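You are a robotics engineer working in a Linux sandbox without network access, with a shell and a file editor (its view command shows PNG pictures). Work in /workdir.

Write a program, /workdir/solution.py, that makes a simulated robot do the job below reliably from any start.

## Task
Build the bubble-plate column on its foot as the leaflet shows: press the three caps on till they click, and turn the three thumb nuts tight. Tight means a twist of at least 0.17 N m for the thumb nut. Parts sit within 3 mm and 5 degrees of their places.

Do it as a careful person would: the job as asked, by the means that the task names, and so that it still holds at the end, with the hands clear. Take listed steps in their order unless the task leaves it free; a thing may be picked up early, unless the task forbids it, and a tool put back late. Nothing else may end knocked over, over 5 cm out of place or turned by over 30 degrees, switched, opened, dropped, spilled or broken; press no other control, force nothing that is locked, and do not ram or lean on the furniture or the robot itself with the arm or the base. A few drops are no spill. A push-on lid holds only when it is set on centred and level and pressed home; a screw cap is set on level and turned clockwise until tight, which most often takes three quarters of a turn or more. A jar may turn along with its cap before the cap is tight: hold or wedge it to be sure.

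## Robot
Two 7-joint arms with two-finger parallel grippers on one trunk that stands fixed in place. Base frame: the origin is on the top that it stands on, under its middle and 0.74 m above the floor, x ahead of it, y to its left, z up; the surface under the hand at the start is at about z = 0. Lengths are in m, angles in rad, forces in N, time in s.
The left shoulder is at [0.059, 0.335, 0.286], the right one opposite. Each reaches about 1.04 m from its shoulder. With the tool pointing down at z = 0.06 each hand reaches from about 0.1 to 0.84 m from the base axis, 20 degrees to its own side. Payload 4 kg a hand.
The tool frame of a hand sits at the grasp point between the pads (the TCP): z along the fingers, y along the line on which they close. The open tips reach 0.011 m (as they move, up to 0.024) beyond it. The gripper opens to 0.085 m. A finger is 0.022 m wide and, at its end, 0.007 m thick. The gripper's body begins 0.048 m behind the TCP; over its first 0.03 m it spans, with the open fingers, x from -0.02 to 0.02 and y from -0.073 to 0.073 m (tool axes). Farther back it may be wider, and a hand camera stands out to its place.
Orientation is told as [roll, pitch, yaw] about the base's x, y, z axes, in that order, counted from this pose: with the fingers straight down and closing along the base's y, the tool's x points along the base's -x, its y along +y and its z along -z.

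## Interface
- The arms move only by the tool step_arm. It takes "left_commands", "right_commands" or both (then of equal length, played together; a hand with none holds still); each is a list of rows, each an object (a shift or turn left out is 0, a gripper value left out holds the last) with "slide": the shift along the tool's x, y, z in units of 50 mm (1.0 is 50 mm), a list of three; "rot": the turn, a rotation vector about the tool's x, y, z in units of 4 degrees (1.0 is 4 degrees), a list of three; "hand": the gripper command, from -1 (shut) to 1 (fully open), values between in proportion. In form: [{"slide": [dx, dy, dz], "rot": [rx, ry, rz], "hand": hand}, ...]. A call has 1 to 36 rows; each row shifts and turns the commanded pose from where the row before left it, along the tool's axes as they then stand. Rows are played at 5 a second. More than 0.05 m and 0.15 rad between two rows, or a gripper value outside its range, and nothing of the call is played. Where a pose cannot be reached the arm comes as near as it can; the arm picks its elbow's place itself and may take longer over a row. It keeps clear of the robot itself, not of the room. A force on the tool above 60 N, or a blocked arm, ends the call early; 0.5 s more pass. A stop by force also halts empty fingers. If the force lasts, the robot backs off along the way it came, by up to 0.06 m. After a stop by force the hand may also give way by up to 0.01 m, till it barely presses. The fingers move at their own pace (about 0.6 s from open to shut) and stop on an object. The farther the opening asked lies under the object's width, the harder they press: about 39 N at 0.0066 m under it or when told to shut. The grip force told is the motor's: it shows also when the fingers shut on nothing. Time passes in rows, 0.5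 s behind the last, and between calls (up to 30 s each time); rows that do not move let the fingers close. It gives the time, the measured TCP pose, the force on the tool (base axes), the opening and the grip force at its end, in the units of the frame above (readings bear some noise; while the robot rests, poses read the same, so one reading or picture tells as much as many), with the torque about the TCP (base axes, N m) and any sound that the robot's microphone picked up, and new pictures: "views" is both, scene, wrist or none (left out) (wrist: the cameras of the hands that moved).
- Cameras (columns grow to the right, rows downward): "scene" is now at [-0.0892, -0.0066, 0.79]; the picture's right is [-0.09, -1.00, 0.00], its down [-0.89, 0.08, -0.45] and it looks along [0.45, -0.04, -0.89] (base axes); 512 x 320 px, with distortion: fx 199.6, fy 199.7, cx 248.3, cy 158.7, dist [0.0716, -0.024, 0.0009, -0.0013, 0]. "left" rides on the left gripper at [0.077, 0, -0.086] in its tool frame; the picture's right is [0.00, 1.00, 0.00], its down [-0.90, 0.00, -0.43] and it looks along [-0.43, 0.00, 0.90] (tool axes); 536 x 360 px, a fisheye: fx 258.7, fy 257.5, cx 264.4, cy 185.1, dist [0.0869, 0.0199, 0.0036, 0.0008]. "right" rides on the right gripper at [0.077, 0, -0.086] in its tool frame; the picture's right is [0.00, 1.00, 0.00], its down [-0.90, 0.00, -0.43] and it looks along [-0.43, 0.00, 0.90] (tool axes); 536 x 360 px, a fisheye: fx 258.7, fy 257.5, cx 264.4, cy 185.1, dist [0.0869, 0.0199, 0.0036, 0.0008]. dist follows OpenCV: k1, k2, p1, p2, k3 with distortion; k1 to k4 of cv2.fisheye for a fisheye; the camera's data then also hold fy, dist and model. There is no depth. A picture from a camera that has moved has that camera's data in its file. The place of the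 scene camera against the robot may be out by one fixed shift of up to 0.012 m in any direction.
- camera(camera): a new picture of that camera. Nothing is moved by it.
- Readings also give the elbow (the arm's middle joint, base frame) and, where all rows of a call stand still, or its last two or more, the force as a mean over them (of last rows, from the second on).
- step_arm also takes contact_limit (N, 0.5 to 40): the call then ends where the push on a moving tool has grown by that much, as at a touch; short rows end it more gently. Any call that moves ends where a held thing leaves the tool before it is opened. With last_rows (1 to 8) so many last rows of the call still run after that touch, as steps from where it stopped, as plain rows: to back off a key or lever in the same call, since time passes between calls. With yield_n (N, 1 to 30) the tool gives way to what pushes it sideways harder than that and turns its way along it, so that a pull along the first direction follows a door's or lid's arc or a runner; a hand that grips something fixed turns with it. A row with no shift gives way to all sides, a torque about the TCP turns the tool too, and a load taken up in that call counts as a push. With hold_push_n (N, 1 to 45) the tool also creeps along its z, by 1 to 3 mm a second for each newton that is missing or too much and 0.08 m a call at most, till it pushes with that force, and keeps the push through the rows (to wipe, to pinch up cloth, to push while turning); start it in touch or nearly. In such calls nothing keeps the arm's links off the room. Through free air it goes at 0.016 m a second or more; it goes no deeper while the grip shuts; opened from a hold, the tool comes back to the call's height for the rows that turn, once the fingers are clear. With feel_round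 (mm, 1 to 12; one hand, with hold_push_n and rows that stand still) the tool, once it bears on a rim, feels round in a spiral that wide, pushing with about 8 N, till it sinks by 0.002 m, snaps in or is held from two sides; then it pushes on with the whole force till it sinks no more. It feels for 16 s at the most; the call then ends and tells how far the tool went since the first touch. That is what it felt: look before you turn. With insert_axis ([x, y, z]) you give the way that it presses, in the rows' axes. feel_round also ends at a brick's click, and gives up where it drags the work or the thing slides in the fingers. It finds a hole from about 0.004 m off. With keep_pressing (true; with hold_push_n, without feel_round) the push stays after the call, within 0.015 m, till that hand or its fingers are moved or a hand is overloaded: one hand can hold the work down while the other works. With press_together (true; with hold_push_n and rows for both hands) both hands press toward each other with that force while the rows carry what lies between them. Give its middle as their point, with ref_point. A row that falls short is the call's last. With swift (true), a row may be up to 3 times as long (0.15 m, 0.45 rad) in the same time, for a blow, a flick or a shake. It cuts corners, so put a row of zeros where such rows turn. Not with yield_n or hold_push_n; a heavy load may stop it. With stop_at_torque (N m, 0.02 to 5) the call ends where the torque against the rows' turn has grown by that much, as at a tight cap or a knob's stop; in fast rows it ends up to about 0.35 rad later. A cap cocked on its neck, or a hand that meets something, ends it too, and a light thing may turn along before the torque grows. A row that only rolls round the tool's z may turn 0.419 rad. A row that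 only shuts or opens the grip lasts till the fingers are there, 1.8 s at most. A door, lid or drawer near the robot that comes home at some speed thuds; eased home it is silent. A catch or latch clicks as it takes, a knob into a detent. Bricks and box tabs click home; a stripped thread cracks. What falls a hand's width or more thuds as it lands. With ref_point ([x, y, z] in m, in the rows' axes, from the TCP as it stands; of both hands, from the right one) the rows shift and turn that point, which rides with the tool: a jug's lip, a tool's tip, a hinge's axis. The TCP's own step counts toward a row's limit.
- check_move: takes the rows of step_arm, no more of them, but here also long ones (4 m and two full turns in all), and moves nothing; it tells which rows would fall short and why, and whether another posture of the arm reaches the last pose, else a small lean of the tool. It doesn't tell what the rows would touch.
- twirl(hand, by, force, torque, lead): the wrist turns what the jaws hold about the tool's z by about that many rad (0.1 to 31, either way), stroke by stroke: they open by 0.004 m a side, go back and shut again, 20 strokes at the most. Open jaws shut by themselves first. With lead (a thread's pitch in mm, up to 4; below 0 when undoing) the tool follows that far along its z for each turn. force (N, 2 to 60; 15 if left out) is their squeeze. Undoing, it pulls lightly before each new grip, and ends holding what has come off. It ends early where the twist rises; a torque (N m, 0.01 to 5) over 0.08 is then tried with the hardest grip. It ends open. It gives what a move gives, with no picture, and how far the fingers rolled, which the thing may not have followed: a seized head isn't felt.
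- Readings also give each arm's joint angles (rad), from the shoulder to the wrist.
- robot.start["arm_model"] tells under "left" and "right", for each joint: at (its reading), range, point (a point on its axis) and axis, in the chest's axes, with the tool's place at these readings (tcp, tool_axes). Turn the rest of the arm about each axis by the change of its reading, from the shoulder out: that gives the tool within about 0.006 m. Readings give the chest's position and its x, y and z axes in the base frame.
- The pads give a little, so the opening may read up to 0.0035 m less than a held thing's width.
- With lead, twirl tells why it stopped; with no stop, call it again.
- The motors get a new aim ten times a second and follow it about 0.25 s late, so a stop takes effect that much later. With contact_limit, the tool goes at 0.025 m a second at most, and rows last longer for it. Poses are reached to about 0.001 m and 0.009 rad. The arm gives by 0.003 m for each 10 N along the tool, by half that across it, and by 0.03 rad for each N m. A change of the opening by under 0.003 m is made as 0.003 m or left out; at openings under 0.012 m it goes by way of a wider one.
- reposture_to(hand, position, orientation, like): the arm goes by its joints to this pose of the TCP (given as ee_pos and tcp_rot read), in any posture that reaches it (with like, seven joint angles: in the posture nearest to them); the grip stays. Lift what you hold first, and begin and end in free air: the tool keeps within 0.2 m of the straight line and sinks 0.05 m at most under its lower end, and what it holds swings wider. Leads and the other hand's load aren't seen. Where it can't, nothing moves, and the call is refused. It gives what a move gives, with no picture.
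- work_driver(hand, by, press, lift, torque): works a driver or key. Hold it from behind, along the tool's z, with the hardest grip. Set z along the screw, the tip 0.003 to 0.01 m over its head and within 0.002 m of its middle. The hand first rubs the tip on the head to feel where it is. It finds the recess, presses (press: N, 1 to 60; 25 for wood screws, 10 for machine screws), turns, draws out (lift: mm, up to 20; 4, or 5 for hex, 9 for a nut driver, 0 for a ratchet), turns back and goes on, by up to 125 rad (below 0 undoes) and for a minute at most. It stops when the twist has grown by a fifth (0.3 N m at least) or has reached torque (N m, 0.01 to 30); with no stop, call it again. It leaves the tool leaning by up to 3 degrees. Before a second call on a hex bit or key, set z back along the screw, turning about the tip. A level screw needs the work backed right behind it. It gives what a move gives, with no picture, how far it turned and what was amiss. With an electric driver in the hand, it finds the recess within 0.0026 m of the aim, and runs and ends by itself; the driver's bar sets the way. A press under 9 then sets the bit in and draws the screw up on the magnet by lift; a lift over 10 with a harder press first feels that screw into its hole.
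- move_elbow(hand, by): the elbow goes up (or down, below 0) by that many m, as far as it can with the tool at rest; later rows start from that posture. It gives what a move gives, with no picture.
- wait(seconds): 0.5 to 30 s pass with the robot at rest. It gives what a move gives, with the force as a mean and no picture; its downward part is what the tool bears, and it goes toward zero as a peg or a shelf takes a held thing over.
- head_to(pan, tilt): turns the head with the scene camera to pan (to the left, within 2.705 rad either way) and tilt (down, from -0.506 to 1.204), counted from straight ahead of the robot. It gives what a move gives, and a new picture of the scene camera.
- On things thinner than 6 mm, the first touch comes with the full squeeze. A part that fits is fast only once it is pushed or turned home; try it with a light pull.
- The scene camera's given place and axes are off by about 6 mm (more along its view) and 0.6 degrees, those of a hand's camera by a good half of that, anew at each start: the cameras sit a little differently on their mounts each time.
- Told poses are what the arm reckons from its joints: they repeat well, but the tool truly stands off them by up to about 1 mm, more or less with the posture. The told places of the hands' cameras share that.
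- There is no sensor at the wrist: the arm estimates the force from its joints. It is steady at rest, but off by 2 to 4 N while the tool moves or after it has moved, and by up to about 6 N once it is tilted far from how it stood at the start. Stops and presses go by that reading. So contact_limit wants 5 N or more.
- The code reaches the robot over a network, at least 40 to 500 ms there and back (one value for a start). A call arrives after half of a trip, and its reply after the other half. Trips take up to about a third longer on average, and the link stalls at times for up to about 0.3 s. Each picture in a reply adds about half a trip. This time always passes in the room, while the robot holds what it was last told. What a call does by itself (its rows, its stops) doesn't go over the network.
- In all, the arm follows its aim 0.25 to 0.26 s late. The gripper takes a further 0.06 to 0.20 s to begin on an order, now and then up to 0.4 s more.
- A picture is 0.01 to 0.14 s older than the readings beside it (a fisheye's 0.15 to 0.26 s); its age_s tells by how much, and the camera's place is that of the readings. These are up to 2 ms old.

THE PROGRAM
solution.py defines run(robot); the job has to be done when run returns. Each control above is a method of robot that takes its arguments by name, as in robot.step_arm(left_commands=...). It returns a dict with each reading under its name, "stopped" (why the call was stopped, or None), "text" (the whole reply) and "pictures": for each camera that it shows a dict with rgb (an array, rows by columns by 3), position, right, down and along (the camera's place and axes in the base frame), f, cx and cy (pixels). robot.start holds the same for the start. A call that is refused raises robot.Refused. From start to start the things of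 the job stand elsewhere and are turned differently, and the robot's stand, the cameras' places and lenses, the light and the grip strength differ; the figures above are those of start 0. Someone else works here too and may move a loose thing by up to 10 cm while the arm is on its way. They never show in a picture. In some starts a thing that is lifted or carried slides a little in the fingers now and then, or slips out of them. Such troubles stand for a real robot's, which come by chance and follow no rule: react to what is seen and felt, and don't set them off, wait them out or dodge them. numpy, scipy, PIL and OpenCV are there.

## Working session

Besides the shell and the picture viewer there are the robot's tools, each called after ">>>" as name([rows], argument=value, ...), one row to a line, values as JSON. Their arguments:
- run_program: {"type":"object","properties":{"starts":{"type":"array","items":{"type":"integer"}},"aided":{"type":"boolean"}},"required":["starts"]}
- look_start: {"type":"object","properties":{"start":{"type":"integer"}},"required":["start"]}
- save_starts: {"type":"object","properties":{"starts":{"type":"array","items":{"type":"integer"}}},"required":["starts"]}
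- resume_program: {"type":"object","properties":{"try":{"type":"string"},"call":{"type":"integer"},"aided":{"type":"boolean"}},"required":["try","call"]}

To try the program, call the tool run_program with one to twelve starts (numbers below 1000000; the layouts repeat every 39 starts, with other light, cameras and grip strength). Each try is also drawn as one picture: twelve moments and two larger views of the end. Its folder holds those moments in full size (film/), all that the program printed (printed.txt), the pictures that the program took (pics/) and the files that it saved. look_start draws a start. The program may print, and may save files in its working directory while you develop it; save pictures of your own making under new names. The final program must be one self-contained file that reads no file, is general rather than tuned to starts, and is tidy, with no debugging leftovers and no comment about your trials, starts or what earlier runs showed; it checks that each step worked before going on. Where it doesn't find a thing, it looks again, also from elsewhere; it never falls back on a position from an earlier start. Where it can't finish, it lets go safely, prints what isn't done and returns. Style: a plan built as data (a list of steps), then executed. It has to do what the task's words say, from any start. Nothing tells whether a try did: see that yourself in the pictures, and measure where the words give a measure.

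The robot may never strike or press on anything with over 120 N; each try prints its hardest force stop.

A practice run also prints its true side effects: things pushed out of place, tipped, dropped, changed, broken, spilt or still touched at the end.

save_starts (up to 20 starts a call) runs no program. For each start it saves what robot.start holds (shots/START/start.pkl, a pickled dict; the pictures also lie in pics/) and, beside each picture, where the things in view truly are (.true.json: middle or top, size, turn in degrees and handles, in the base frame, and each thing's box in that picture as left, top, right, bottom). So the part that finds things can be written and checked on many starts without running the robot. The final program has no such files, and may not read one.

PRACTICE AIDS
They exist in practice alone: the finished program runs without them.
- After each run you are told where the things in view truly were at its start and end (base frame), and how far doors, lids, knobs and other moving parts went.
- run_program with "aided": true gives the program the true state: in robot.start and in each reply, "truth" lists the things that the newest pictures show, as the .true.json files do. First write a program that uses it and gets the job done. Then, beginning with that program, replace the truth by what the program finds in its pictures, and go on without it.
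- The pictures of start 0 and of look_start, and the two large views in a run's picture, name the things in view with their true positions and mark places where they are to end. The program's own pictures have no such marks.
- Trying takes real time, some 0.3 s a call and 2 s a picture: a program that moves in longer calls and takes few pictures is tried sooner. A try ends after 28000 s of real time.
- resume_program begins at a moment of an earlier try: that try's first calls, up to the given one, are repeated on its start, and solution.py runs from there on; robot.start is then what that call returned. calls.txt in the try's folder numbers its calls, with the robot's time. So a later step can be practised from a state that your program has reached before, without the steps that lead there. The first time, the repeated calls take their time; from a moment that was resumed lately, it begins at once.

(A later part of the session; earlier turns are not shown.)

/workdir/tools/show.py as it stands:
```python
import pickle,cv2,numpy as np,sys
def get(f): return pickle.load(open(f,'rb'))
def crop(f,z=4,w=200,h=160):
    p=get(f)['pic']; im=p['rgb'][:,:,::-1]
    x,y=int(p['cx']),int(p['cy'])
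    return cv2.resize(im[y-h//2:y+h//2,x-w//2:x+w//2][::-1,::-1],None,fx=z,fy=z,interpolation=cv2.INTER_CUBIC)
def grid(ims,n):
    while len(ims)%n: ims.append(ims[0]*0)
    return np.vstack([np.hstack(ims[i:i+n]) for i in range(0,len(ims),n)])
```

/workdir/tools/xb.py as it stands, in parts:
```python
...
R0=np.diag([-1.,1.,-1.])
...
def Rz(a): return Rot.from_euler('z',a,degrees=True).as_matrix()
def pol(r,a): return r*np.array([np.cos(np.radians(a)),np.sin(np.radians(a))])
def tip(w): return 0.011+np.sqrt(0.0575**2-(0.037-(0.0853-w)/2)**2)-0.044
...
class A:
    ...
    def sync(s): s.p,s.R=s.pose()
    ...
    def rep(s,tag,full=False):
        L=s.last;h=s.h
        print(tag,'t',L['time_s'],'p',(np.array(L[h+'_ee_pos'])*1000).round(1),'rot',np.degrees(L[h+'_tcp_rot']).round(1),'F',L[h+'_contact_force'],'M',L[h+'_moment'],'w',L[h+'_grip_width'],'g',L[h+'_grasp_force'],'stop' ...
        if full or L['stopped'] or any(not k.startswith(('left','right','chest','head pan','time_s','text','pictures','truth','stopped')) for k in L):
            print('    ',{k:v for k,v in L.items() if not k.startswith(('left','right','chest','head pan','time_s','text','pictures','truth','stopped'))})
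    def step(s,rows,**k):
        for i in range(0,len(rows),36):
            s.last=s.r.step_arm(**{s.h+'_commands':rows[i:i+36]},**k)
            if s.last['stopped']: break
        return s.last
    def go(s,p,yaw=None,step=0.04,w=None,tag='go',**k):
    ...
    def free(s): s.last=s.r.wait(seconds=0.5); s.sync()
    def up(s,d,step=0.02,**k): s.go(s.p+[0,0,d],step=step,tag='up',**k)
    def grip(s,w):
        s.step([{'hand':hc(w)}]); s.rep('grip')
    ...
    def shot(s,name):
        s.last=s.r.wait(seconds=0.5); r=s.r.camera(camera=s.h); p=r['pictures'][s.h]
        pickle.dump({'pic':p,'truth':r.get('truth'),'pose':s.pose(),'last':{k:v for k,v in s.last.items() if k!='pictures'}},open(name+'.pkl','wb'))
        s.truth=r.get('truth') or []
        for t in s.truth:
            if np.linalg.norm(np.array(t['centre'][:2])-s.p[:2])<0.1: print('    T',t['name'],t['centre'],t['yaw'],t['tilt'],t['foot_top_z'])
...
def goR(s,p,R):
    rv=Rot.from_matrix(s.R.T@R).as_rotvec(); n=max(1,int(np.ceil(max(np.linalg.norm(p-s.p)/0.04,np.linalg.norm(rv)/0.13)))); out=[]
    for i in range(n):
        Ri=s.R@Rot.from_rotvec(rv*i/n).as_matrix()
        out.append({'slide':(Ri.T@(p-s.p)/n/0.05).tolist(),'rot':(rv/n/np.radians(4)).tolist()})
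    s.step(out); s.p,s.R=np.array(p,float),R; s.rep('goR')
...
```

>>> resume_program(try="runs/015_start25", call=222, aided=true)

```text
start 25: the program ran to its end; ended at 419 s after 62 calls; force stops 0; side effects: column nut1 is still touched; picture: runs/016_start25/film.png
truly, at the start (base frame, m): bubble plate middle [0.359, 0.15, 0.027], turned -73.0 degrees; overflow pipe middle [0.244, 0.279, 0.024], turned 130.0 degrees; sight glass middle [0.169, -0.031, 0.035], turned -169.0 degrees; red gasket middle [0.226, -0.218, 0.005], turned -104.0 degrees; brass flange middle [0.384, -0.187, 0.018], turned 74.0 degrees; bubble cap middle [0.27, 0.334, 0.011], turned -28.0 degrees; bubble cap middle [0.175, 0.098, 0.011], turned -64.0 degrees; bubble cap middle [0.49, 0.0, 0.011], turned -110.0 degrees; thumb nut middle [0.241, -0.428, 0.008], turned -14.0 degrees; thumb nut middle [0.372, -0.3, 0.008], turned -169.0 degrees; thumb nut middle [0.401, -0.402, 0.008], turned -123.0 degrees; leaflet middle [0.663, 0.0, 0.133], turned -90.0 degrees; plate rest middle [0.359, 0.15, 0.009], turned -88.0 degrees; peg block middle [0.38, 0.32, 0.015], turned -90.0 degrees
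truly, at the end (base frame, m): bubble plate middle [0.34, 0.0, 0.057], turned -90.0 degrees; overflow pipe middle [0.34, 0.001, 0.057], turned -176.0 degrees; sight glass middle [0.34, 0.0, 0.086], turned -169.0 degrees; red gasket middle [0.339, 0.001, 0.119], turned -104.0 degrees; brass flange middle [0.34, 0.0, 0.142], turned 30.0 degrees; bubble cap middle [0.35, 0.018, 0.062], turned -62.0 degrees; bubble cap middle [0.35, -0.017, 0.062], turned -41.0 degrees; bubble cap middle [0.32, 0.0, 0.062], turned -158.0 degrees; thumb nut middle [0.241, -0.428, 0.008], turned -14.0 degrees; thumb nut middle [0.313, -0.047, 0.141], turned -109.0 degrees; thumb nut middle [0.401, -0.402, 0.008], turned -123.0 degrees; plate rest middle [0.359, 0.15, 0.009], turned -88.0 degrees; leaflet middle [0.663, 0.0, 0.133], turned -90.0 degrees; peg block middle [0.38, 0.32, 0.015], turned -90.0 degrees
 p [ 371.9 -300.4   27.7] rot [ -0.2   0.1 179.9] F [-0.2, -1.7, 0.9] M [0.34, -0.07, -0.08] w 0.0243 g 42.0 stop None
up t 403.3 p [ 370.3 -300.1  228.4] rot [ -0.2   0.2 179.9] F [0.8, -0.9, -1.4] M [0.17, 0.02, -0.03] w 0.0243 g 42.1 stop None
    T thumb nut [0.371, -0.3, 0.208] -169.0 0 [0.2, 0.216]
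go t 406.8 p [311.1 -46.6 219. ] rot [   0.4    0.  -119.9] F [-0.1, -2.1, 0.5] M [0.47, -0.04, -0.11] w 0.0243 g 42.0 stop None
go t 407.8 p [311.1 -46.4 165.9] rot [   0.4    0.1 -120. ] F [-0.7, -1.9, 0.2] M [0.3, -0.19, -0.23] w 0.0243 g 41.6 stop None
  fine t 409.6 p [313.4 -47.4 167.4] rot [   0.4    0.1 -120.1] F [-2.0, -1.8, -1.4] M [0.26, -0.43, -0.22] w 0.0243 g 41.6 stop None
  fine t 411.4 p [313.3 -46.4 167.2] rot [   0.4    0.1 -120. ] F [-0.9, -1.5, -1.1] M [0.16, -0.26, -0.2] w 0.0243 g 42.0 stop None
  fine t 413.2 p [313.3 -46.5 167.1] rot [   0.4    0.1 -120. ] F [-1.1, -1.8, -1.3] M [0.2, -0.28, -0.21] w 0.0243 g 41.7 stop None
  fine t 415.0 p [312.2 -47.3 166.9] rot [   0.4    0.1 -120. ] F [-0.2, -0.9, -1.5] M [0.19, -0.08, -0.21] w 0.0243 g 42.2 stop None
    T bubble plate [0.34, 0.0, 0.057] -90.0 0 [0.048, 0.067]
    T overflow pipe [0.34, 0.001, 0.057] -176.0 0 [0.033, 0.081]
    T sight glass [0.34, 0.0, 0.086] -169.0 0 [0.051, 0.121]
    T red gasket [0.339, 0.001, 0.119] -104.0 0 [0.114, 0.124]
    T brass flange [0.34, 0.0, 0.142] 30.0 0 [0.124, 0.16]
    T bubble cap [0.35, 0.018, 0.062] -62.0 0 [0.051, 0.073]
    T bubble cap [0.35, -0.017, 0.062] -41.0 0 [0.051, 0.073]
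    T bubble cap [0.32, 0.0, 0.062] -158.0 0 [0.051, 0.073]
    T thumb nut [0.312, -0.047, 0.147] -109.0 0 [0.139, 0.155]
up t 418.3 p [312.8 -47.3 161.2] rot [   0.4    0.1 -120. ] F [2.1, -1.9, 0.5] M [0.29, -0.05, -0.18] w 0.0243 g 41.6 stop stopped in row 8 (right hand): the force on the tool changed by as much as was asked; the commanded pose now lies on the row's line, as far along as the tool got
     {}
    T bubble plate [0.34, 0.0, 0.057] -90.0 0 [0.048, 0.067]
    T overflow pipe [0.34, 0.001, 0.057] -176.0 0 [0.033, 0.081]
    T sight glass [0.34, 0.0, 0.086] -169.0 0 [0.051, 0.121]
    T red gasket [0.339, 0.001, 0.119] -104.0 0 [0.114, 0.124]
    T brass flange [0.34, 0.0, 0.142] 30.0 0 [0.124, 0.16]
    T bubble cap [0.35, 0.018, 0.062] -62.0 0 [0.051, 0.073]
    T bubble cap [0.35, -0.017, 0.062] -41.0 0 [0.051, 0.073]
    T bubble cap [0.32, 0.0, 0.062] -158.0 0 [0.051, 0.073]
    T thumb nut [0.313, -0.047, 0.141] -109.0 0 [0.133, 0.149]
```

```bash
cd /workdir; cut -c1-200 runs/016_start25/printed.txt | grep -v "T bubble\|T overflow\|{}\|T sight\|T red" | head -52; tail -2 runs/016_start25/calls.txt; cat > /tmp/a.py <<'E'
import sys; sys.path.insert(0,'/workdir/tools')
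from show import *
R='/workdir/runs/016_start25/'
ims=[crop(R+f+'.pkl',2,268,280) for f in ['k2','k3','k5','n1','n2','n3']]
cv2.imwrite('/workdir/v/a.png',grid(ims,3))
E
python /tmp/a.py
```

```text
go t 348.4 p [351.4 599.9 301.2] rot [  0.   -0.1 179.9] F [0.4, 0.0, 3.0] M [0.07, 0.06, 0.1] w 0.0199 g 0.0 stop None
go t 352.4 p [ 384.3 -187.7  250.6] rot [   0.3    0.  -136. ] F [0.0, -0.7, 0.6] M [0.24, -0.07, -0.09] w 0.0604 g 0.0 stop None
go t 353.7 p [ 383.6 -187.4   89.9] rot [  -0.1   -0.2 -136. ] F [0.1, -1.1, 0.8] M [0.13, -0.05, -0.07] w 0.0604 g 0.1 stop None
    T brass flange [0.384, -0.187, 0.018] 74.0 0 [0.0, 0.036]
go t 357.5 p [ 383.8 -187.9   37.1] rot [   0.    -0.1 -136. ] F [-1.0, -0.4, 0.8] M [0.07, -0.3, -0.16] w 0.0604 g 0.1 stop None
grip t 358.7 p [ 383.7 -188.    37. ] rot [   0.1   -0.1 -136. ] F [-0.3, -1.7, 1.4] M [0.48, 0.08, -0.24] w 0.0348 g 42.0 stop None
up t 362.0 p [ 384.3 -187.   237. ] rot [   0.    -0.2 -136. ] F [0.1, -0.7, -6.7] M [0.09, -0.11, 0.03] w 0.0348 g 42.0 stop None
    T brass flange [0.385, -0.186, 0.218] 74.0 0 [0.2, 0.236]
go t 366.5 p [339.8   0.1 219.4] rot [   0.1   -0.2 -179.7] F [-0.2, -2.0, -4.6] M [0.33, -0.05, -0.03] w 0.0348 g 42.0 stop None
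go t 367.4 p [339.5  -0.1 177.2] rot [   0.    -0.2 -179.7] F [0.3, -1.9, -3.2] M [0.26, 0.06, -0.15] w 0.0348 g 41.7 stop None
  fine t 369.2 p [340.6  -0.5 177. ] rot [   0.    -0.2 -179.7] F [0.3, -2.1, -3.9] M [0.37, 0.1, -0.15] w 0.0348 g 42.2 stop None
  fine t 371.1 p [339.7   0.8 176.9] rot [   0.1   -0.2 -179.6] F [0.1, -2.0, -3.7] M [0.32, 0.14, -0.18] w 0.0348 g 41.9 stop None
  fine t 372.9 p [340.6  -0.7 177.6] rot [   0.    -0.2 -179.7] F [0.2, -0.9, -4.8] M [0.18, 0.12, -0.2] w 0.0348 g 41.8 stop None
  fine t 374.7 p [339.5   0.8 176.9] rot [   0.1   -0.2 -179.6] F [0.7, -1.4, -5.6] M [0.29, 0.19, -0.25] w 0.0348 g 41.7 stop None
    T brass flange [0.341, 0.001, 0.158] 31.0 0 [0.14, 0.176]
up t 378.4 p [339.2  -0.  160.4] rot [   0.    -0.2 -179.7] F [-1.1, -0.7, -1.3] M [0.22, 0.01, -0.11] w 0.0348 g 42.0 stop stopped in row 10 (right hand): the force on the tool changed by as much as 
    T brass flange [0.34, 0.0, 0.141] 31.0 0 [0.123, 0.16]
grip t 380.5 p [339.6   0.3 160.6] rot [  0.   -0.1 180. ] F [-0.5, -0.4, 0.1] M [0.23, -0.07, -0.15] w 0.0503 g 0.1 stop None
up t 382.1 p [339.9   0.1 241.1] rot [ -0.1  -0.1 180. ] F [-0.1, -0.9, -1.4] M [0.2, -0.04, -0.23] w 0.0503 g 0.1 stop None
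    T brass flange [0.34, 0.0, 0.142] 30.0 0 [0.124, 0.16]
go t 387.4 p [ 371.6 -300.5  219.9] rot [ -0.3   0.1 179.8] F [-0.6, 2.3, -0.5] M [-0.33, -0.09, 0.01] w 0.0456 g 0.1 stop None
go t 388.9 p [ 372.6 -299.6   70.2] rot [ -0.2   0.1 179.9] F [-0.2, -1.9, 1.4] M [0.4, -0.21, -0.07] w 0.0452 g 0.0 stop None
  fine t 390.8 p [ 372.2 -300.6   69.4] rot [ -0.2   0.1 179.9] F [0.3, 0.0, 1.0] M [0.09, -0.11, -0.05] w 0.0452 g 0.1 stop None
  fine t 392.6 p [ 372.5 -299.6   70.4] rot [ -0.2   0.1 179.9] F [-0.1, -1.1, -0.4] M [0.28, -0.16, -0.12] w 0.0456 g 0.0 stop None
  fine t 394.4 p [ 372.5 -299.7   70.3] rot [ -0.2   0.1 179.9] F [0.1, -1.3, -0.4] M [0.31, -0.13, -0.11] w 0.0456 g 0.0 stop None
  fine t 396.2 p [ 371.2 -300.3   70.5] rot [ -0.2   0.1 179.9] F [0.5, -1.8, -0.6] M [0.44, -0.19, -0.1] w 0.0452 g 0.0 stop None
    T thumb nut [0.372, -0.3, 0.008] -169.0 0 [0.0, 0.016]
go t 399.6 p [ 371.8 -300.4   27.9] rot [ -0.2   0.1 179.9] F [-0.2, -1.8, 1.0] M [0.33, -0.09, -0.09] w 0.0452 g 0.0 stop None
grip t 400.7 p [ 371.9 -300.4   27.7] rot [ -0.2   0.1 179.9] F [-0.2, -1.7, 0.9] M [0.34, -0.07, -0.08] w 0.0243 g 42.0 stop None
up t 403.3 p [ 370.3 -300.1  228.4] rot [ -0.2   0.2 179.9] F [0.8, -0.9, -1.4] M [0.17, 0.02, -0.03] w 0.0243 g 42.1 stop None
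    T thumb nut [0.371, -0.3, 0.208] -169.0 0 [0.2, 0.216]
go t 406.8 p [311.1 -46.6 219. ] rot [   0.4    0.  -119.9] F [-0.1, -2.1, 0.5] M [0.47, -0.04, -0.11] w 0.0243 g 42.0 stop None
go t 407.8 p [311.1 -46.4 165.9] rot [   0.4    0.1 -120. ] F [-0.7, -1.9, 0.2] M [0.3, -0.19, -0.23] w 0.0243 g 41.6 stop None
  fine t 409.6 p [313.4 -47.4 167.4] rot [   0.4    0.1 -120.1] F [-2.0, -1.8, -1.4] M [0.26, -0.43, -0.22] w 0.0243 g 41.6 stop None
  fine t 411.4 p [313.3 -46.4 167.2] rot [   0.4    0.1 -120. ] F [-0.9, -1.5, -1.1] M [0.16, -0.26, -0.2] w 0.0243 g 42.0 stop None
  fine t 413.2 p [313.3 -46.5 167.1] rot [   0.4    0.1 -120. ] F [-1.1, -1.8, -1.3] M [0.2, -0.28, -0.21] w 0.0243 g 41.7 stop None
  fine t 415.0 p [312.2 -47.3 166.9] rot [   0.4    0.1 -120. ] F [-0.2, -0.9, -1.5] M [0.19, -0.08, -0.21] w 0.0243 g 42.2 stop None
    T brass flange [0.34, 0.0, 0.142] 30.0 0 [0.124, 0.16]
    T thumb nut [0.312, -0.047, 0.147] -109.0 0 [0.139, 0.155]
up t 418.3 p [312.8 -47.3 161.2] rot [   0.4    0.1 -120. ] F [2.1, -1.9, 0.5] M [0.29, -0.05, -0.18] w 0.0243 g 41.6 stop stopped in row 8 (right hand): the force on the tool changed by as much as wa
    T brass flange [0.34, 0.0, 0.142] 30.0 0 [0.124, 0.16]
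    T thumb nut [0.313, -0.047, 0.141] -109.0 0 [0.133, 0.149]
283 419.4 s wait
284 419.4 s camera
```

View /workdir/v/a.png

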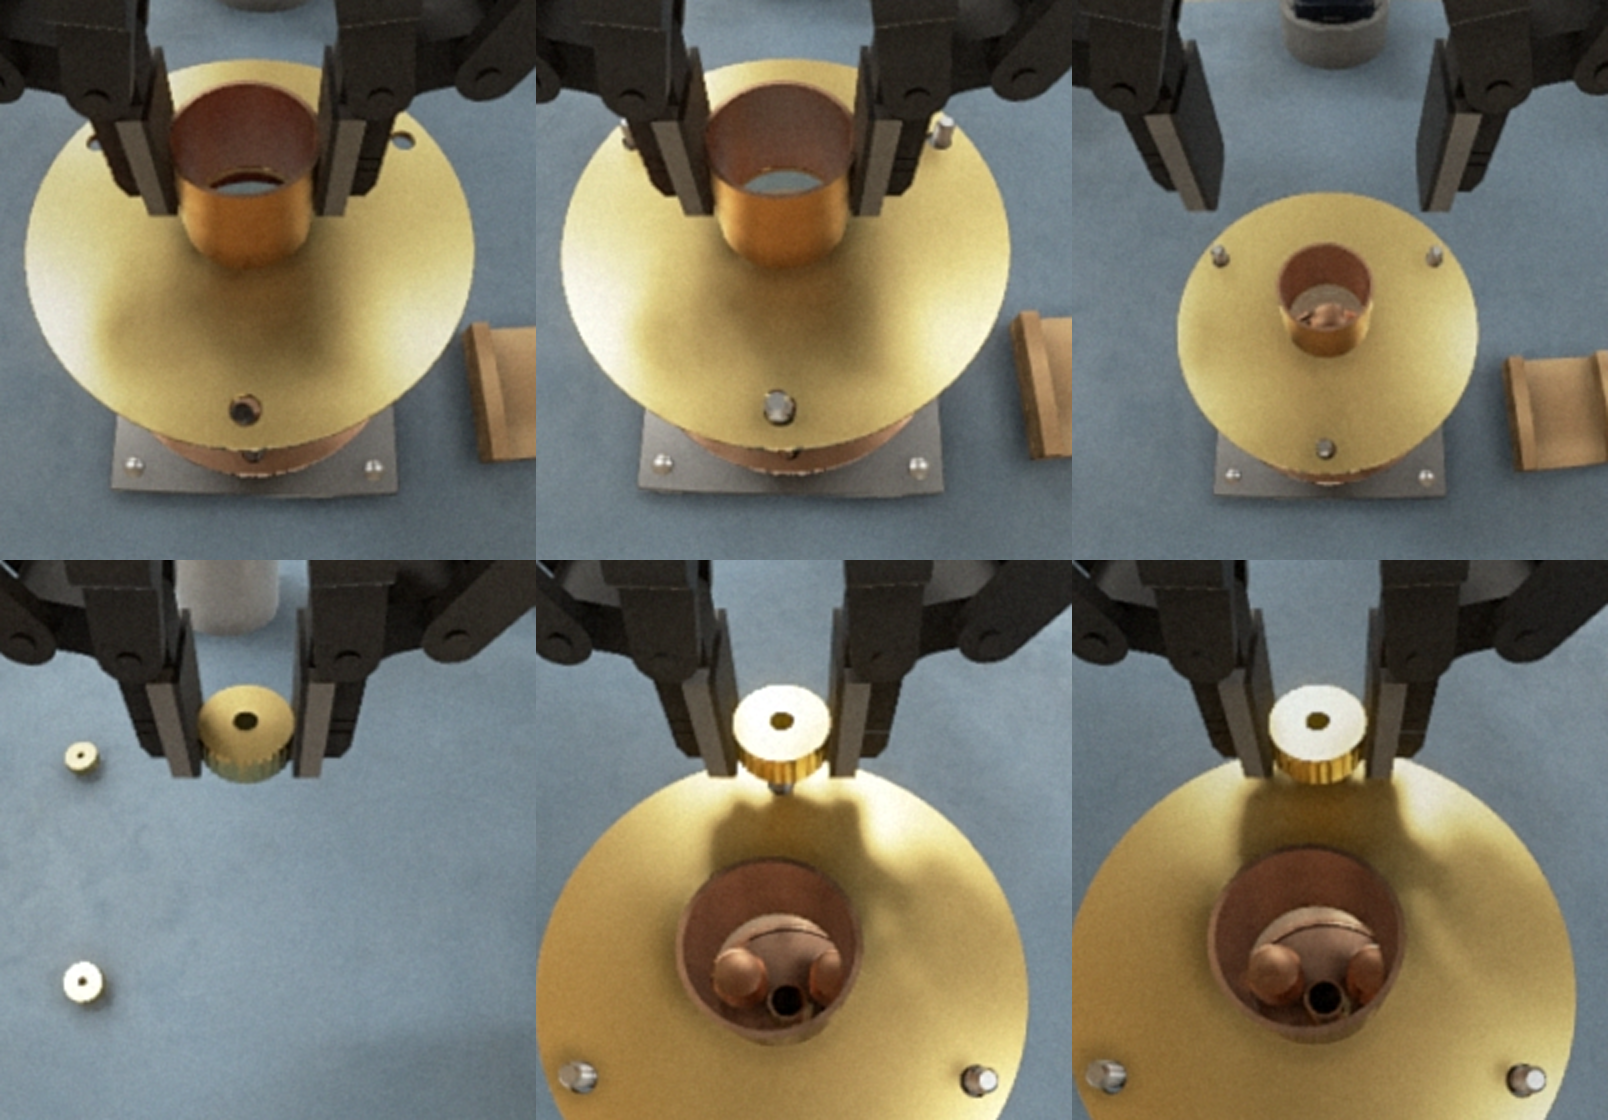

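```bash
cd /workdir; cat > /tmp/body.py <<'E'
def run(robot):
    R=A(robot,'right'); F=np.array([0.340,0])
    for i in range(8):
        R.last=robot.twirl(hand='right',by=6.28,lead=1.0,torque=0.25); R.rep('twirl',True); R.shot(f't{i}')
        if i==0: print(R.last['text'])
E
cat tools/xb.py /tmp/body.py > solution.py
```

```text
(no output)
```

>>> resume_program(try="runs/016_start25", call=283, aided=true)

```text
start 25: the program ran to its end; ended at 702 s after 24 calls; force stops 0; side effects: column lid is still touched; picture: runs/017_start25/film.png
truly, at the start (base frame, m): bubble plate middle [0.359, 0.15, 0.027], turned -73.0 degrees; overflow pipe middle [0.244, 0.279, 0.024], turned 130.0 degrees; sight glass middle [0.169, -0.031, 0.035], turned -169.0 degrees; red gasket middle [0.226, -0.218, 0.005], turned -104.0 degrees; brass flange middle [0.384, -0.187, 0.018], turned 74.0 degrees; bubble cap middle [0.27, 0.334, 0.011], turned -28.0 degrees; bubble cap middle [0.175, 0.098, 0.011], turned -64.0 degrees; bubble cap middle [0.49, 0.0, 0.011], turned -110.0 degrees; thumb nut middle [0.241, -0.428, 0.008], turned -14.0 degrees; thumb nut middle [0.372, -0.3, 0.008], turned -169.0 degrees; thumb nut middle [0.401, -0.402, 0.008], turned -123.0 degrees; leaflet middle [0.663, 0.0, 0.133], turned -90.0 degrees; plate rest middle [0.359, 0.15, 0.009], turned -88.0 degrees; peg block middle [0.38, 0.32, 0.015], turned -90.0 degrees
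truly, at the end (base frame, m): bubble plate middle [0.34, 0.0, 0.057], turned -90.0 degrees; overflow pipe middle [0.34, 0.001, 0.057], turned -176.0 degrees; sight glass middle [0.34, 0.001, 0.086], turned -170.0 degrees; red gasket middle [0.339, 0.001, 0.123], turned -104.0 degrees; brass flange middle [0.339, -0.002, 0.146], turned 30.0 degrees; bubble cap middle [0.35, 0.018, 0.062], turned -62.0 degrees; bubble cap middle [0.35, -0.017, 0.062], turned -41.0 degrees; bubble cap middle [0.32, 0.0, 0.062], turned -158.0 degrees; thumb nut middle [0.241, -0.428, 0.008], turned -14.0 degrees; thumb nut middle [0.313, -0.047, 0.134], turned 59.0 degrees; thumb nut middle [0.401, -0.402, 0.008], turned -123.0 degrees; plate rest middle [0.359, 0.15, 0.009], turned -88.0 degrees; leaflet middle [0.663, 0.0, 0.133], turned -90.0 degrees; peg block middle [0.38, 0.32, 0.015], turned -90.0 degrees
018, 0.062] -62.0 0 [0.051, 0.073]
    T bubble cap [0.35, -0.017, 0.062] -41.0 0 [0.051, 0.073]
    T bubble cap [0.32, 0.0, 0.062] -158.0 0 [0.051, 0.073]
    T thumb nut [0.313, -0.047, 0.136] -118.0 0 [0.128, 0.144]
twirl t 607.8 p [313.1 -46.9 154.4] rot [-0.6  0.8 61.8] F [-1.2, -2.8, -0.9] M [0.49, -0.17, 0.09] w 0.0352 g 0.0 stop None
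     {'fingers rolled': 6.283, 'strokes': 3}
    T bubble plate [0.34, 0.0, 0.057] -90.0 0 [0.048, 0.067]
    T overflow pipe [0.34, 0.001, 0.057] -176.0 0 [0.033, 0.081]
    T sight glass [0.34, 0.0, 0.086] -169.0 0 [0.051, 0.121]
    T red gasket [0.339, 0.001, 0.119] -104.0 0 [0.113, 0.124]
    T brass flange [0.34, 0.0, 0.142] 30.0 0 [0.123, 0.16]
    T bubble cap [0.35, 0.018, 0.062] -62.0 0 [0.051, 0.073]
    T bubble cap [0.35, -0.017, 0.062] -41.0 0 [0.051, 0.073]
    T bubble cap [0.32, 0.0, 0.062] -158.0 0 [0.051, 0.073]
    T thumb nut [0.313, -0.047, 0.135] -118.0 0 [0.127, 0.143]
twirl t 649.9 p [313.3 -46.8 152.8] rot [ 0.   0.9 62.4] F [-0.3, -0.9, -1.0] M [0.16, -0.05, -0.24] w 0.0352 g 0.0 stop None
     {'fingers rolled': 6.283, 'strokes': 4}
    T bubble plate [0.34, 0.0, 0.057] -90.0 0 [0.048, 0.067]
    T overflow pipe [0.34, 0.001, 0.057] -176.0 0 [0.033, 0.081]
    T sight glass [0.34, 0.0, 0.086] -169.0 0 [0.051, 0.121]
    T red gasket [0.339, 0.001, 0.122] -104.0 6 [0.112, 0.133]
    T brass flange [0.339, -0.002, 0.145] 30.0 6 [0.118, 0.172]
    T bubble cap [0.35, 0.018, 0.062] -62.0 0 [0.051, 0.073]
    T bubble cap [0.35, -0.017, 0.062] -41.0 0 [0.051, 0.073]
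    T bubble cap [0.32, 0.0, 0.062] -158.0 0 [0.051, 0.073]
    T thumb nut [0.313, -0.047, 0.134] -148.0 0 [0.126, 0.142]
twirl t 700.3 p [315.7 -44.7 172.9] rot [ -1.    0.7 131.8] F [-0.6, -1.5, 2.6] M [0.1, -0.04, -0.23] w 0.084 g 0.1 stop the force on the tool changed by as much as was asked; the commanded pose is now the measured one
     {'fingers rolled': 2.618, 'strokes': 2}
    T bubble plate [0.34, 0.0, 0.057] -90.0 0 [0.048, 0.067]
    T overflow pipe [0.34, 0.001, 0.057] -176.0 0 [0.033, 0.081]
    T sight glass [0.34, 0.001, 0.086] -170.0 0 [0.051, 0.121]
    T red gasket [0.339, 0.001, 0.123] -104.0 7 [0.112, 0.134]
    T brass flange [0.339, -0.002, 0.146] 30.0 7 [0.117, 0.175]
    T bubble cap [0.35, 0.018, 0.062] -62.0 0 [0.051, 0.073]
    T bubble cap [0.35, -0.017, 0.062] -41.0 0 [0.051, 0.073]
    T bubble cap [0.32, 0.0, 0.062] -158.0 0 [0.051, 0.073]
    T thumb nut [0.313, -0.047, 0.134] 59.0 0 [0.126, 0.142]
```

```bash
cd /workdir; cut -c1-500 runs/017_start25/printed.txt | grep -v "T bubble\|T overflow\|{}\|T sight\|T red\|T brass" | head -72; tail -2 runs/017_start25/calls.txt
```

```text
twirl t 443.1 p [312.9 -47.  160.1] rot [-0.3 -0.4 59.9] F [-0.2, -0.2, -0.1] M [0.03, -0.07, -0.01] w 0.0359 g 0.1 stop None
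     {'fingers rolled': 6.283, 'strokes': 3}
    T thumb nut [0.313, -0.047, 0.14] -110.0 0 [0.132, 0.148]
time_s: 444.1
left_ee_pos: [0.3513, 0.5995, 0.301]
left_tcp_rot: [0.0, -0.002, 3.138]
left_contact_force: [0.4, 0.0, 3.1]
left_mean force: [0.37, 0.02, 3.08]
left_moment: [0.06, 0.03, 0.12]
left_grip_width: 0.0199
left_grasp_force: 0.1
left_joint angles: [-0.232, 0.25, 0.665, 1.635, -0.157, 1.311, 0.925]
left_elbow: [0.1629, 0.3609, 0.693]
right_ee_pos: [0.3129, -0.047, 0.1602]
right_tcp_rot: [-0.005, -0.007, 1.046]
right_contact_force: [-0.1, 0.1, 0.1]
right_mean force: [-0.18, 0.07, 0.02]
right_moment: [-0.01, -0.06, -0.01]
right_grip_width: 0.0359
right_grasp_force: 0.1
right_joint angles: [1.531, 0.468, 0.953, 1.981, -0.475, 0.923, -2.431]
right_elbow: [0.0761, -0.136, 0.6589]
chest position: [0.0, 0.0001, 0.2859]
chest axes: [[1.0, 0.0, 0.0], [0.0, 1.0, 0.0], [0.0, 0.0, 1.0]]
head pan, tilt: [-0.262, 1.107]
twirl t 476.2 p [313.  -46.7 158.6] rot [-0.8 -0.2 60.7] F [0.3, -0.9, 0.1] M [0.0, 0.01, -0.16] w 0.0355 g 0.0 stop None
     {'fingers rolled': 6.283, 'strokes': 3}
    T thumb nut [0.313, -0.047, 0.139] -110.0 0 [0.131, 0.147]
twirl t 509.2 p [312.8 -47.  158.1] rot [-0.7  0.2 61.2] F [0.1, 0.0, 0.0] M [-0.01, -0.08, -0.11] w 0.0355 g 0.0 stop None
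     {'fingers rolled': 6.283, 'strokes': 3}
    T thumb nut [0.313, -0.047, 0.138] -113.0 0 [0.13, 0.146]
twirl t 541.7 p [312.8 -46.6 156.7] rot [-0.7  0.1 61.5] F [-0.7, -0.6, -1.1] M [-0.03, -0.18, -0.07] w 0.0355 g 0.1 stop None
     {'fingers rolled': 6.283, 'strokes': 3}
    T thumb nut [0.313, -0.047, 0.137] -116.0 0 [0.129, 0.145]
twirl t 575.0 p [313.3 -46.5 155.5] rot [-0.8  0.1 61.6] F [-0.6, -0.3, -0.6] M [-0.01, -0.27, -0.19] w 0.0352 g 0.1 stop None
     {'fingers rolled': 6.283, 'strokes': 3}
    T thumb nut [0.313, -0.047, 0.136] -118.0 0 [0.128, 0.144]
twirl t 607.8 p [313.1 -46.9 154.4] rot [-0.6  0.8 61.8] F [-1.2, -2.8, -0.9] M [0.49, -0.17, 0.09] w 0.0352 g 0.0 stop None
     {'fingers rolled': 6.283, 'strokes': 3}
    T thumb nut [0.313, -0.047, 0.135] -118.0 0 [0.127, 0.143]
twirl t 649.9 p [313.3 -46.8 152.8] rot [ 0.   0.9 62.4] F [-0.3, -0.9, -1.0] M [0.16, -0.05, -0.24] w 0.0352 g 0.0 stop None
     {'fingers rolled': 6.283, 'strokes': 4}
    T thumb nut [0.313, -0.047, 0.134] -148.0 0 [0.126, 0.142]
twirl t 700.3 p [315.7 -44.7 172.9] rot [ -1.    0.7 131.8] F [-0.6, -1.5, 2.6] M [0.1, -0.04, -0.23] w 0.084 g 0.1 stop the force on the tool changed by as much as was asked; the commanded pose is now the measured one
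     {'fingers rolled': 2.618, 'strokes': 2}
    T thumb nut [0.313, -0.047, 0.134] 59.0 0 [0.126, 0.142]
306 701.4 s wait
307 701.4 s camera
```

```bash
cd /workdir; cat > /tmp/body.py <<'E'
F=np.array([0.340,0])
def tw(R,by,name,**k):
    R.last=R.r.twirl(hand=R.h,by=by,lead=1.0,**k); R.rep('twirl',True); R.sync(); R.shot(name)
def run(robot):
    R=A(robot,'right')
    tw(R,2*np.pi*4.6,'a'); R.up(0.08); R.free()
    c=np.array([0.401,-0.402]); w=0.024; yaw=180
    R.go([*c,0.22],yaw,w=0.045); R.go([*c,0.07])
    R.go([*c,0.005+tip(w)],step=0.01,contact_limit=8); R.grip(0); R.up(0.2)
    t=F+pol(0.054,0); yaw=180
    R.go([*t,0.22],yaw); R.go([*t,0.139+0.005+tip(w)]); R.shot('n2')
    R.up(-0.012,step=0.001,contact_limit=5); R.shot('n3')
    tw(R,2*np.pi*4.6,'b'); R.up(0.08); R.free()
    c=np.array([0.241,-0.428]); yaw=153
    R.go([*c,0.25],yaw,w=0.045)
    Q=Rz(yaw)@R0@Rot.from_euler('y',-12,degrees=True).as_matrix(); print(Q[:,2])
    p=np.array([*c,0.011])-Q[:,2]*(tip(w)-0.006)
    goR(R,p+[0,0,0.05],Q); R.shot('m0'); goR(R,p,Q); R.grip(0); goR(R,p+[0,0,0.2],Q); R.shot('m1')
    t=F+pol(0.054,120); p=np.array([*t,0.139+0.011])-Q[:,2]*(tip(w)-0.006)
    goR(R,p+[0,0,0.04],Q); goR(R,p,Q); R.shot('m2')
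    R.step([{'slide':(Q.T@[0,0,-0.001]/0.05).tolist()}]*12,contact_limit=5); R.sync(); R.rep('down'); R.shot('m3')
    R.grip(0.04); goR(R,p+[0,0,0.04],Q); R.free(); goR(R,np.array([*t,0.2]),Rz(180)@R0); R.shot('m4')
    R.go([*t,0.133+0.005+tip(w)],step=0.01,contact_limit=6)
    tw(R,2*np.pi*4.6,'c')
E
cat tools/xb.py /tmp/body.py > solution.py
```

```text
(no output)
```

>>> resume_program(try="runs/016_start25", call=283, aided=true)

```text
start 25: the program ran to its end; ended at 537 s after 48 calls; force stops 0; side effects: none; picture: runs/018_start25/film.png
truly, at the start (base frame, m): bubble plate middle [0.359, 0.15, 0.027], turned -73.0 degrees; overflow pipe middle [0.244, 0.279, 0.024], turned 130.0 degrees; sight glass middle [0.169, -0.031, 0.035], turned -169.0 degrees; red gasket middle [0.226, -0.218, 0.005], turned -104.0 degrees; brass flange middle [0.384, -0.187, 0.018], turned 74.0 degrees; bubble cap middle [0.27, 0.334, 0.011], turned -28.0 degrees; bubble cap middle [0.175, 0.098, 0.011], turned -64.0 degrees; bubble cap middle [0.49, 0.0, 0.011], turned -110.0 degrees; thumb nut middle [0.241, -0.428, 0.008], turned -14.0 degrees; thumb nut middle [0.372, -0.3, 0.008], turned -169.0 degrees; thumb nut middle [0.401, -0.402, 0.008], turned -123.0 degrees; leaflet middle [0.663, 0.0, 0.133], turned -90.0 degrees; plate rest middle [0.359, 0.15, 0.009], turned -88.0 degrees; peg block middle [0.38, 0.32, 0.015], turned -90.0 degrees
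truly, at the end (base frame, m): bubble plate middle [0.34, 0.0, 0.057], turned -90.0 degrees; overflow pipe middle [0.34, 0.001, 0.057], turned -176.0 degrees; sight glass middle [0.34, 0.0, 0.086], turned -169.0 degrees; brass flange middle [0.34, 0.0, 0.142], turned 30.0 degrees; bubble cap middle [0.35, 0.018, 0.062], turned -62.0 degrees; bubble cap middle [0.35, -0.017, 0.062], turned -41.0 degrees; bubble cap middle [0.32, 0.0, 0.062], turned -158.0 degrees; thumb nut middle [0.241, -0.428, 0.008], turned -14.0 degrees; thumb nut middle [0.313, -0.047, 0.139], turned 9.0 degrees; thumb nut middle [0.401, -0.402, 0.008], turned -123.0 degrees; peg block middle [0.38, 0.32, 0.015], turned -90.0 degrees
   {'stops so far': 1}
goR t 519.6 p [ 241.9 -322.1  356.9] rot [ -0.6  -0.5 -89.1] F [-0.4, 0.0, -1.3] M [-0.04, -0.03, -0.07] w 0.0 g 33.2 stop None
     {'stops so far': 1}
    T thumb nut [0.241, -0.428, 0.008] -14.0 0 [0.0, 0.016]
goR t 521.9 p [ 170.5 -345.4  349.1] rot [ -0.5  -0.4 -89. ] F [0.4, -0.9, -0.2] M [0.17, -0.04, -0.2] w 0.0 g 32.9 stop None
     {'stops so far': 1}
goR t 522.6 p [ 170.7 -345.5  349.2] rot [ -0.6  -0.5 -89.1] F [0.3, -1.0, -0.3] M [0.18, -0.05, -0.19] w 0.0 g 33.3 stop None
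     {'stops so far': 1}
    T bubble plate [0.34, 0.0, 0.057] -90.0 0 [0.048, 0.067]
    T overflow pipe [0.34, 0.001, 0.057] -176.0 0 [0.033, 0.081]
    T sight glass [0.34, 0.0, 0.086] -169.0 0 [0.051, 0.121]
    T brass flange [0.34, 0.0, 0.142] 30.0 0 [0.124, 0.16]
    T bubble cap [0.35, 0.018, 0.062] -62.0 0 [0.051, 0.073]
    T bubble cap [0.35, -0.017, 0.062] -41.0 0 [0.051, 0.073]
    T bubble cap [0.32, 0.0, 0.062] -158.0 0 [0.051, 0.073]
    T thumb nut [0.313, -0.047, 0.139] 9.0 0 [0.131, 0.147]
down t 526.7 p [ 170.8 -344.7  342.2] rot [ -0.6  -0.5 -89.1] F [0.1, -1.3, 0.7] M [0.23, -0.07, -0.15] w 0.0 g 32.5 stop None
     {'stops so far': 1}
grip t 529.0 p [ 171.  -344.8  342.2] rot [ -0.6  -0.5 -89. ] F [0.8, -1.7, 0.6] M [0.21, -0.1, -0.11] w 0.0401 g 0.0 stop None
     {'stops so far': 1}
goR t 529.8 p [ 170.9 -344.8  342.2] rot [ -0.6  -0.5 -89. ] F [0.7, -1.7, 0.8] M [0.2, -0.13, -0.11] w 0.0395 g 0.1 stop None
     {'stops so far': 1}
goR t 531.6 p [ 170.9 -344.8  342.2] rot [ -0.6  -0.5 -89. ] F [0.9, -1.9, 0.5] M [0.23, -0.09, -0.11] w 0.0395 g 0.0 stop None
     {'stops so far': 1}
    T bubble plate [0.34, 0.0, 0.057] -90.0 0 [0.048, 0.067]
    T overflow pipe [0.34, 0.001, 0.057] -176.0 0 [0.033, 0.081]
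    T sight glass [0.34, 0.0, 0.086] -169.0 0 [0.051, 0.121]
    T brass flange [0.34, 0.0, 0.142] 30.0 0 [0.124, 0.16]
    T bubble cap [0.35, 0.018, 0.062] -62.0 0 [0.051, 0.073]
    T bubble cap [0.35, -0.017, 0.062] -41.0 0 [0.051, 0.073]
    T bubble cap [0.32, 0.0, 0.062] -158.0 0 [0.051, 0.073]
    T thumb nut [0.313, -0.047, 0.139] 9.0 0 [0.131, 0.147]
go t 533.5 p [ 170.9 -344.8  342.2] rot [ -0.6  -0.5 -89. ] F [1.0, -1.8, 1.0] M [0.19, -0.09, -0.12] w 0.0401 g 0.2 stop None
     {'stops so far': 1}
twirl t 535.8 p [ 170.9 -344.8  342.2] rot [ -0.6  -0.5 -89. ] F [-0.2, -1.1, 0.7] M [0.2, -0.11, -0.13] w 0.0 g 33.7 stop the jaws are shut, and hold nothing
     {'stops so far': 1, 'fingers rolled': 0.0, 'strokes': 0}
```

```bash
cd /workdir; cut -c1-250 runs/018_start25/printed.txt | grep -v "T bubble\|T overflow\|{}\|T sight\|T red" | head -72; tail -2 runs/018_start25/calls.txt
```

```text
twirl t 485.3 p [313.1 -46.7 158.6] rot [-0.5 -0.2 -0.1] F [-0.5, -1.0, 1.8] M [0.07, -0.21, -0.12] w 0.0355 g 0.0 stop None
     {'fingers rolled': 16.755, 'strokes': 6}
    T brass flange [0.34, 0.0, 0.142] 30.0 0 [0.124, 0.16]
    T thumb nut [0.313, -0.047, 0.139] 9.0 0 [0.131, 0.147]
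up t 487.8 p [312.4 -46.9 238.4] rot [ 0.2  0.1 -0.2] F [-1.2, -1.3, -2.0] M [0.26, -0.37, -0.05] w 0.0355 g 0.1 stop None
go t 490.8 p [ 334.9 -137.1  233.7] rot [  0.2  -0.1 -42.7] F [-1.8, 0.7, 0.4] M [0.05, -0.43, 0.0] w 0.0448 g 0.0 stop None
go t 492.2 p [ 335.7 -137.1   83. ] rot [  0.    0.  -42.6] F [-0.3, -0.6, -0.1] M [0.13, -0.21, -0.22] w 0.0448 g 0.0 stop None
go t 494.4 p [ 335.6 -136.7   42.7] rot [  0.1  -0.1 -42.6] F [-0.3, -1.1, 1.1] M [0.19, -0.16, -0.09] w 0.0448 g 0.1 stop None
grip t 495.5 p [ 335.5 -136.8   42.6] rot [  0.2  -0.1 -42.7] F [-0.2, -0.8, 1.4] M [0.15, -0.12, -0.09] w 0.0 g 22.9 stop None
up t 498.2 p [ 334.6 -138.2  242.1] rot [  0.2  -0.1 -42.7] F [0.6, -0.6, -1.9] M [0.2, -0.08, -0.22] w 0.0 g 22.8 stop None
go t 500.2 p [ 240.5 -242.4  238.2] rot [  0.5  -0.1 -38.8] F [0.8, -0.1, -0.3] M [0.12, 0.15, -0.16] w 0.0 g 22.8 stop None
go t 501.1 p [ 240.3 -242.7  186.3] rot [  0.5   0.  -38.8] F [0.3, -0.6, 1.3] M [0.3, 0.14, -0.18] w 0.0 g 22.4 stop None
    T brass flange [0.34, 0.0, 0.142] 30.0 0 [0.124, 0.16]
    T thumb nut [0.313, -0.047, 0.139] 9.0 0 [0.131, 0.147]
up t 505.4 p [ 240.7 -242.8  175.1] rot [  0.4  -0.1 -38.8] F [-0.8, -1.5, 1.8] M [0.3, -0.17, -0.06] w 0.0 g 22.9 stop None
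    T brass flange [0.34, 0.0, 0.142] 30.0 0 [0.124, 0.16]
    T thumb nut [0.313, -0.047, 0.139] 9.0 0 [0.131, 0.147]
twirl t 508.6 p [ 240.7 -242.8  175.2] rot [  0.5  -0.1 -38.8] F [-0.6, -1.6, 1.8] M [0.32, -0.13, -0.05] w 0.0 g 23.3 stop the jaws are shut, and hold nothing
     {'fingers rolled': 0.0, 'strokes': 0}
up t 511.1 p [ 240.7 -242.7  255.3] rot [ -0.2   0.  -38.8] F [0.0, -1.7, -0.6] M [0.3, -0.14, -0.23] w 0.0 g 22.8 stop None
go t 514.4 p [ 241.2 -293.1  253.5] rot [  0.   -0.2 -84.3] F [-0.6, -1.4, -1.6] M [0.34, -0.12, -0.17] w 0.0448 g 0.0 stop stopped in row 9 (right hand): the arm was blocked (arm near the robot's body); the commanded pose is now the measured one
     {'stops so far': 1}
[-0.1853  0.0944 -0.9781]
goR t 515.1 p [ 241.7 -298.4  247. ] rot [ -0.6  -0.5 -89.1] F [-1.0, -0.9, 2.0] M [0.13, -0.17, -0.04] w 0.0448 g 0.0 stop None
     {'stops so far': 1}
    T thumb nut [0.241, -0.428, 0.008] -14.0 0 [0.0, 0.016]
goR t 517.1 p [ 241.3 -296.1  236.6] rot [ -0.6  -0.5 -89. ] F [-1.1, -1.2, 1.9] M [0.14, -0.13, -0.04] w 0.0448 g 0.1 stop None
     {'stops so far': 1}
grip t 518.2 p [ 241.3 -296.1  236.5] rot [ -0.6  -0.5 -89. ] F [-1.0, -1.1, 1.9] M [0.13, -0.11, -0.04] w 0.0 g 33.4 stop None
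     {'stops so far': 1}
goR t 519.6 p [ 241.9 -322.1  356.9] rot [ -0.6  -0.5 -89.1] F [-0.4, 0.0, -1.3] M [-0.04, -0.03, -0.07] w 0.0 g 33.2 stop None
     {'stops so far': 1}
    T thumb nut [0.241, -0.428, 0.008] -14.0 0 [0.0, 0.016]
goR t 521.9 p [ 170.5 -345.4  349.1] rot [ -0.5  -0.4 -89. ] F [0.4, -0.9, -0.2] M [0.17, -0.04, -0.2] w 0.0 g 32.9 stop None
     {'stops so far': 1}
goR t 522.6 p [ 170.7 -345.5  349.2] rot [ -0.6  -0.5 -89.1] F [0.3, -1.0, -0.3] M [0.18, -0.05, -0.19] w 0.0 g 33.3 stop None
     {'stops so far': 1}
    T brass flange [0.34, 0.0, 0.142] 30.0 0 [0.124, 0.16]
    T thumb nut [0.313, -0.047, 0.139] 9.0 0 [0.131, 0.147]
down t 526.7 p [ 170.8 -344.7  342.2] rot [ -0.6  -0.5 -89.1] F [0.1, -1.3, 0.7] M [0.23, -0.07, -0.15] w 0.0 g 32.5 stop None
     {'stops so far': 1}
grip t 529.0 p [ 171.  -344.8  342.2] rot [ -0.6  -0.5 -89. ] F [0.8, -1.7, 0.6] M [0.21, -0.1, -0.11] w 0.0401 g 0.0 stop None
     {'stops so far': 1}
goR t 529.8 p [ 170.9 -344.8  342.2] rot [ -0.6  -0.5 -89. ] F [0.7, -1.7, 0.8] M [0.2, -0.13, -0.11] w 0.0395 g 0.1 stop None
     {'stops so far': 1}
goR t 531.6 p [ 170.9 -344.8  342.2] rot [ -0.6  -0.5 -89. ] F [0.9, -1.9, 0.5] M [0.23, -0.09, -0.11] w 0.0395 g 0.0 stop None
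     {'stops so far': 1}
    T brass flange [0.34, 0.0, 0.142] 30.0 0 [0.124, 0.16]
    T thumb nut [0.313, -0.047, 0.139] 9.0 0 [0.131, 0.147]
go t 533.5 p [ 170.9 -344.8  342.2] rot [ -0.6  -0.5 -89. ] F [1.0, -1.8, 1.0] M [0.19, -0.09, -0.12] w 0.0401 g 0.2 stop None
     {'stops so far': 1}
twirl t 535.8 p [ 170.9 -344.8  342.2] rot [ -0.6  -0.5 -89. ] F [-0.2, -1.1, 0.7] M [0.2, -0.11, -0.13] w 0.0 g 33.7 stop the jaws are shut, and hold nothing
     {'stops so far': 1, 'fingers rolled': 0.0, 'strokes': 0}
330 536.9 s wait
331 537.0 s camera
```

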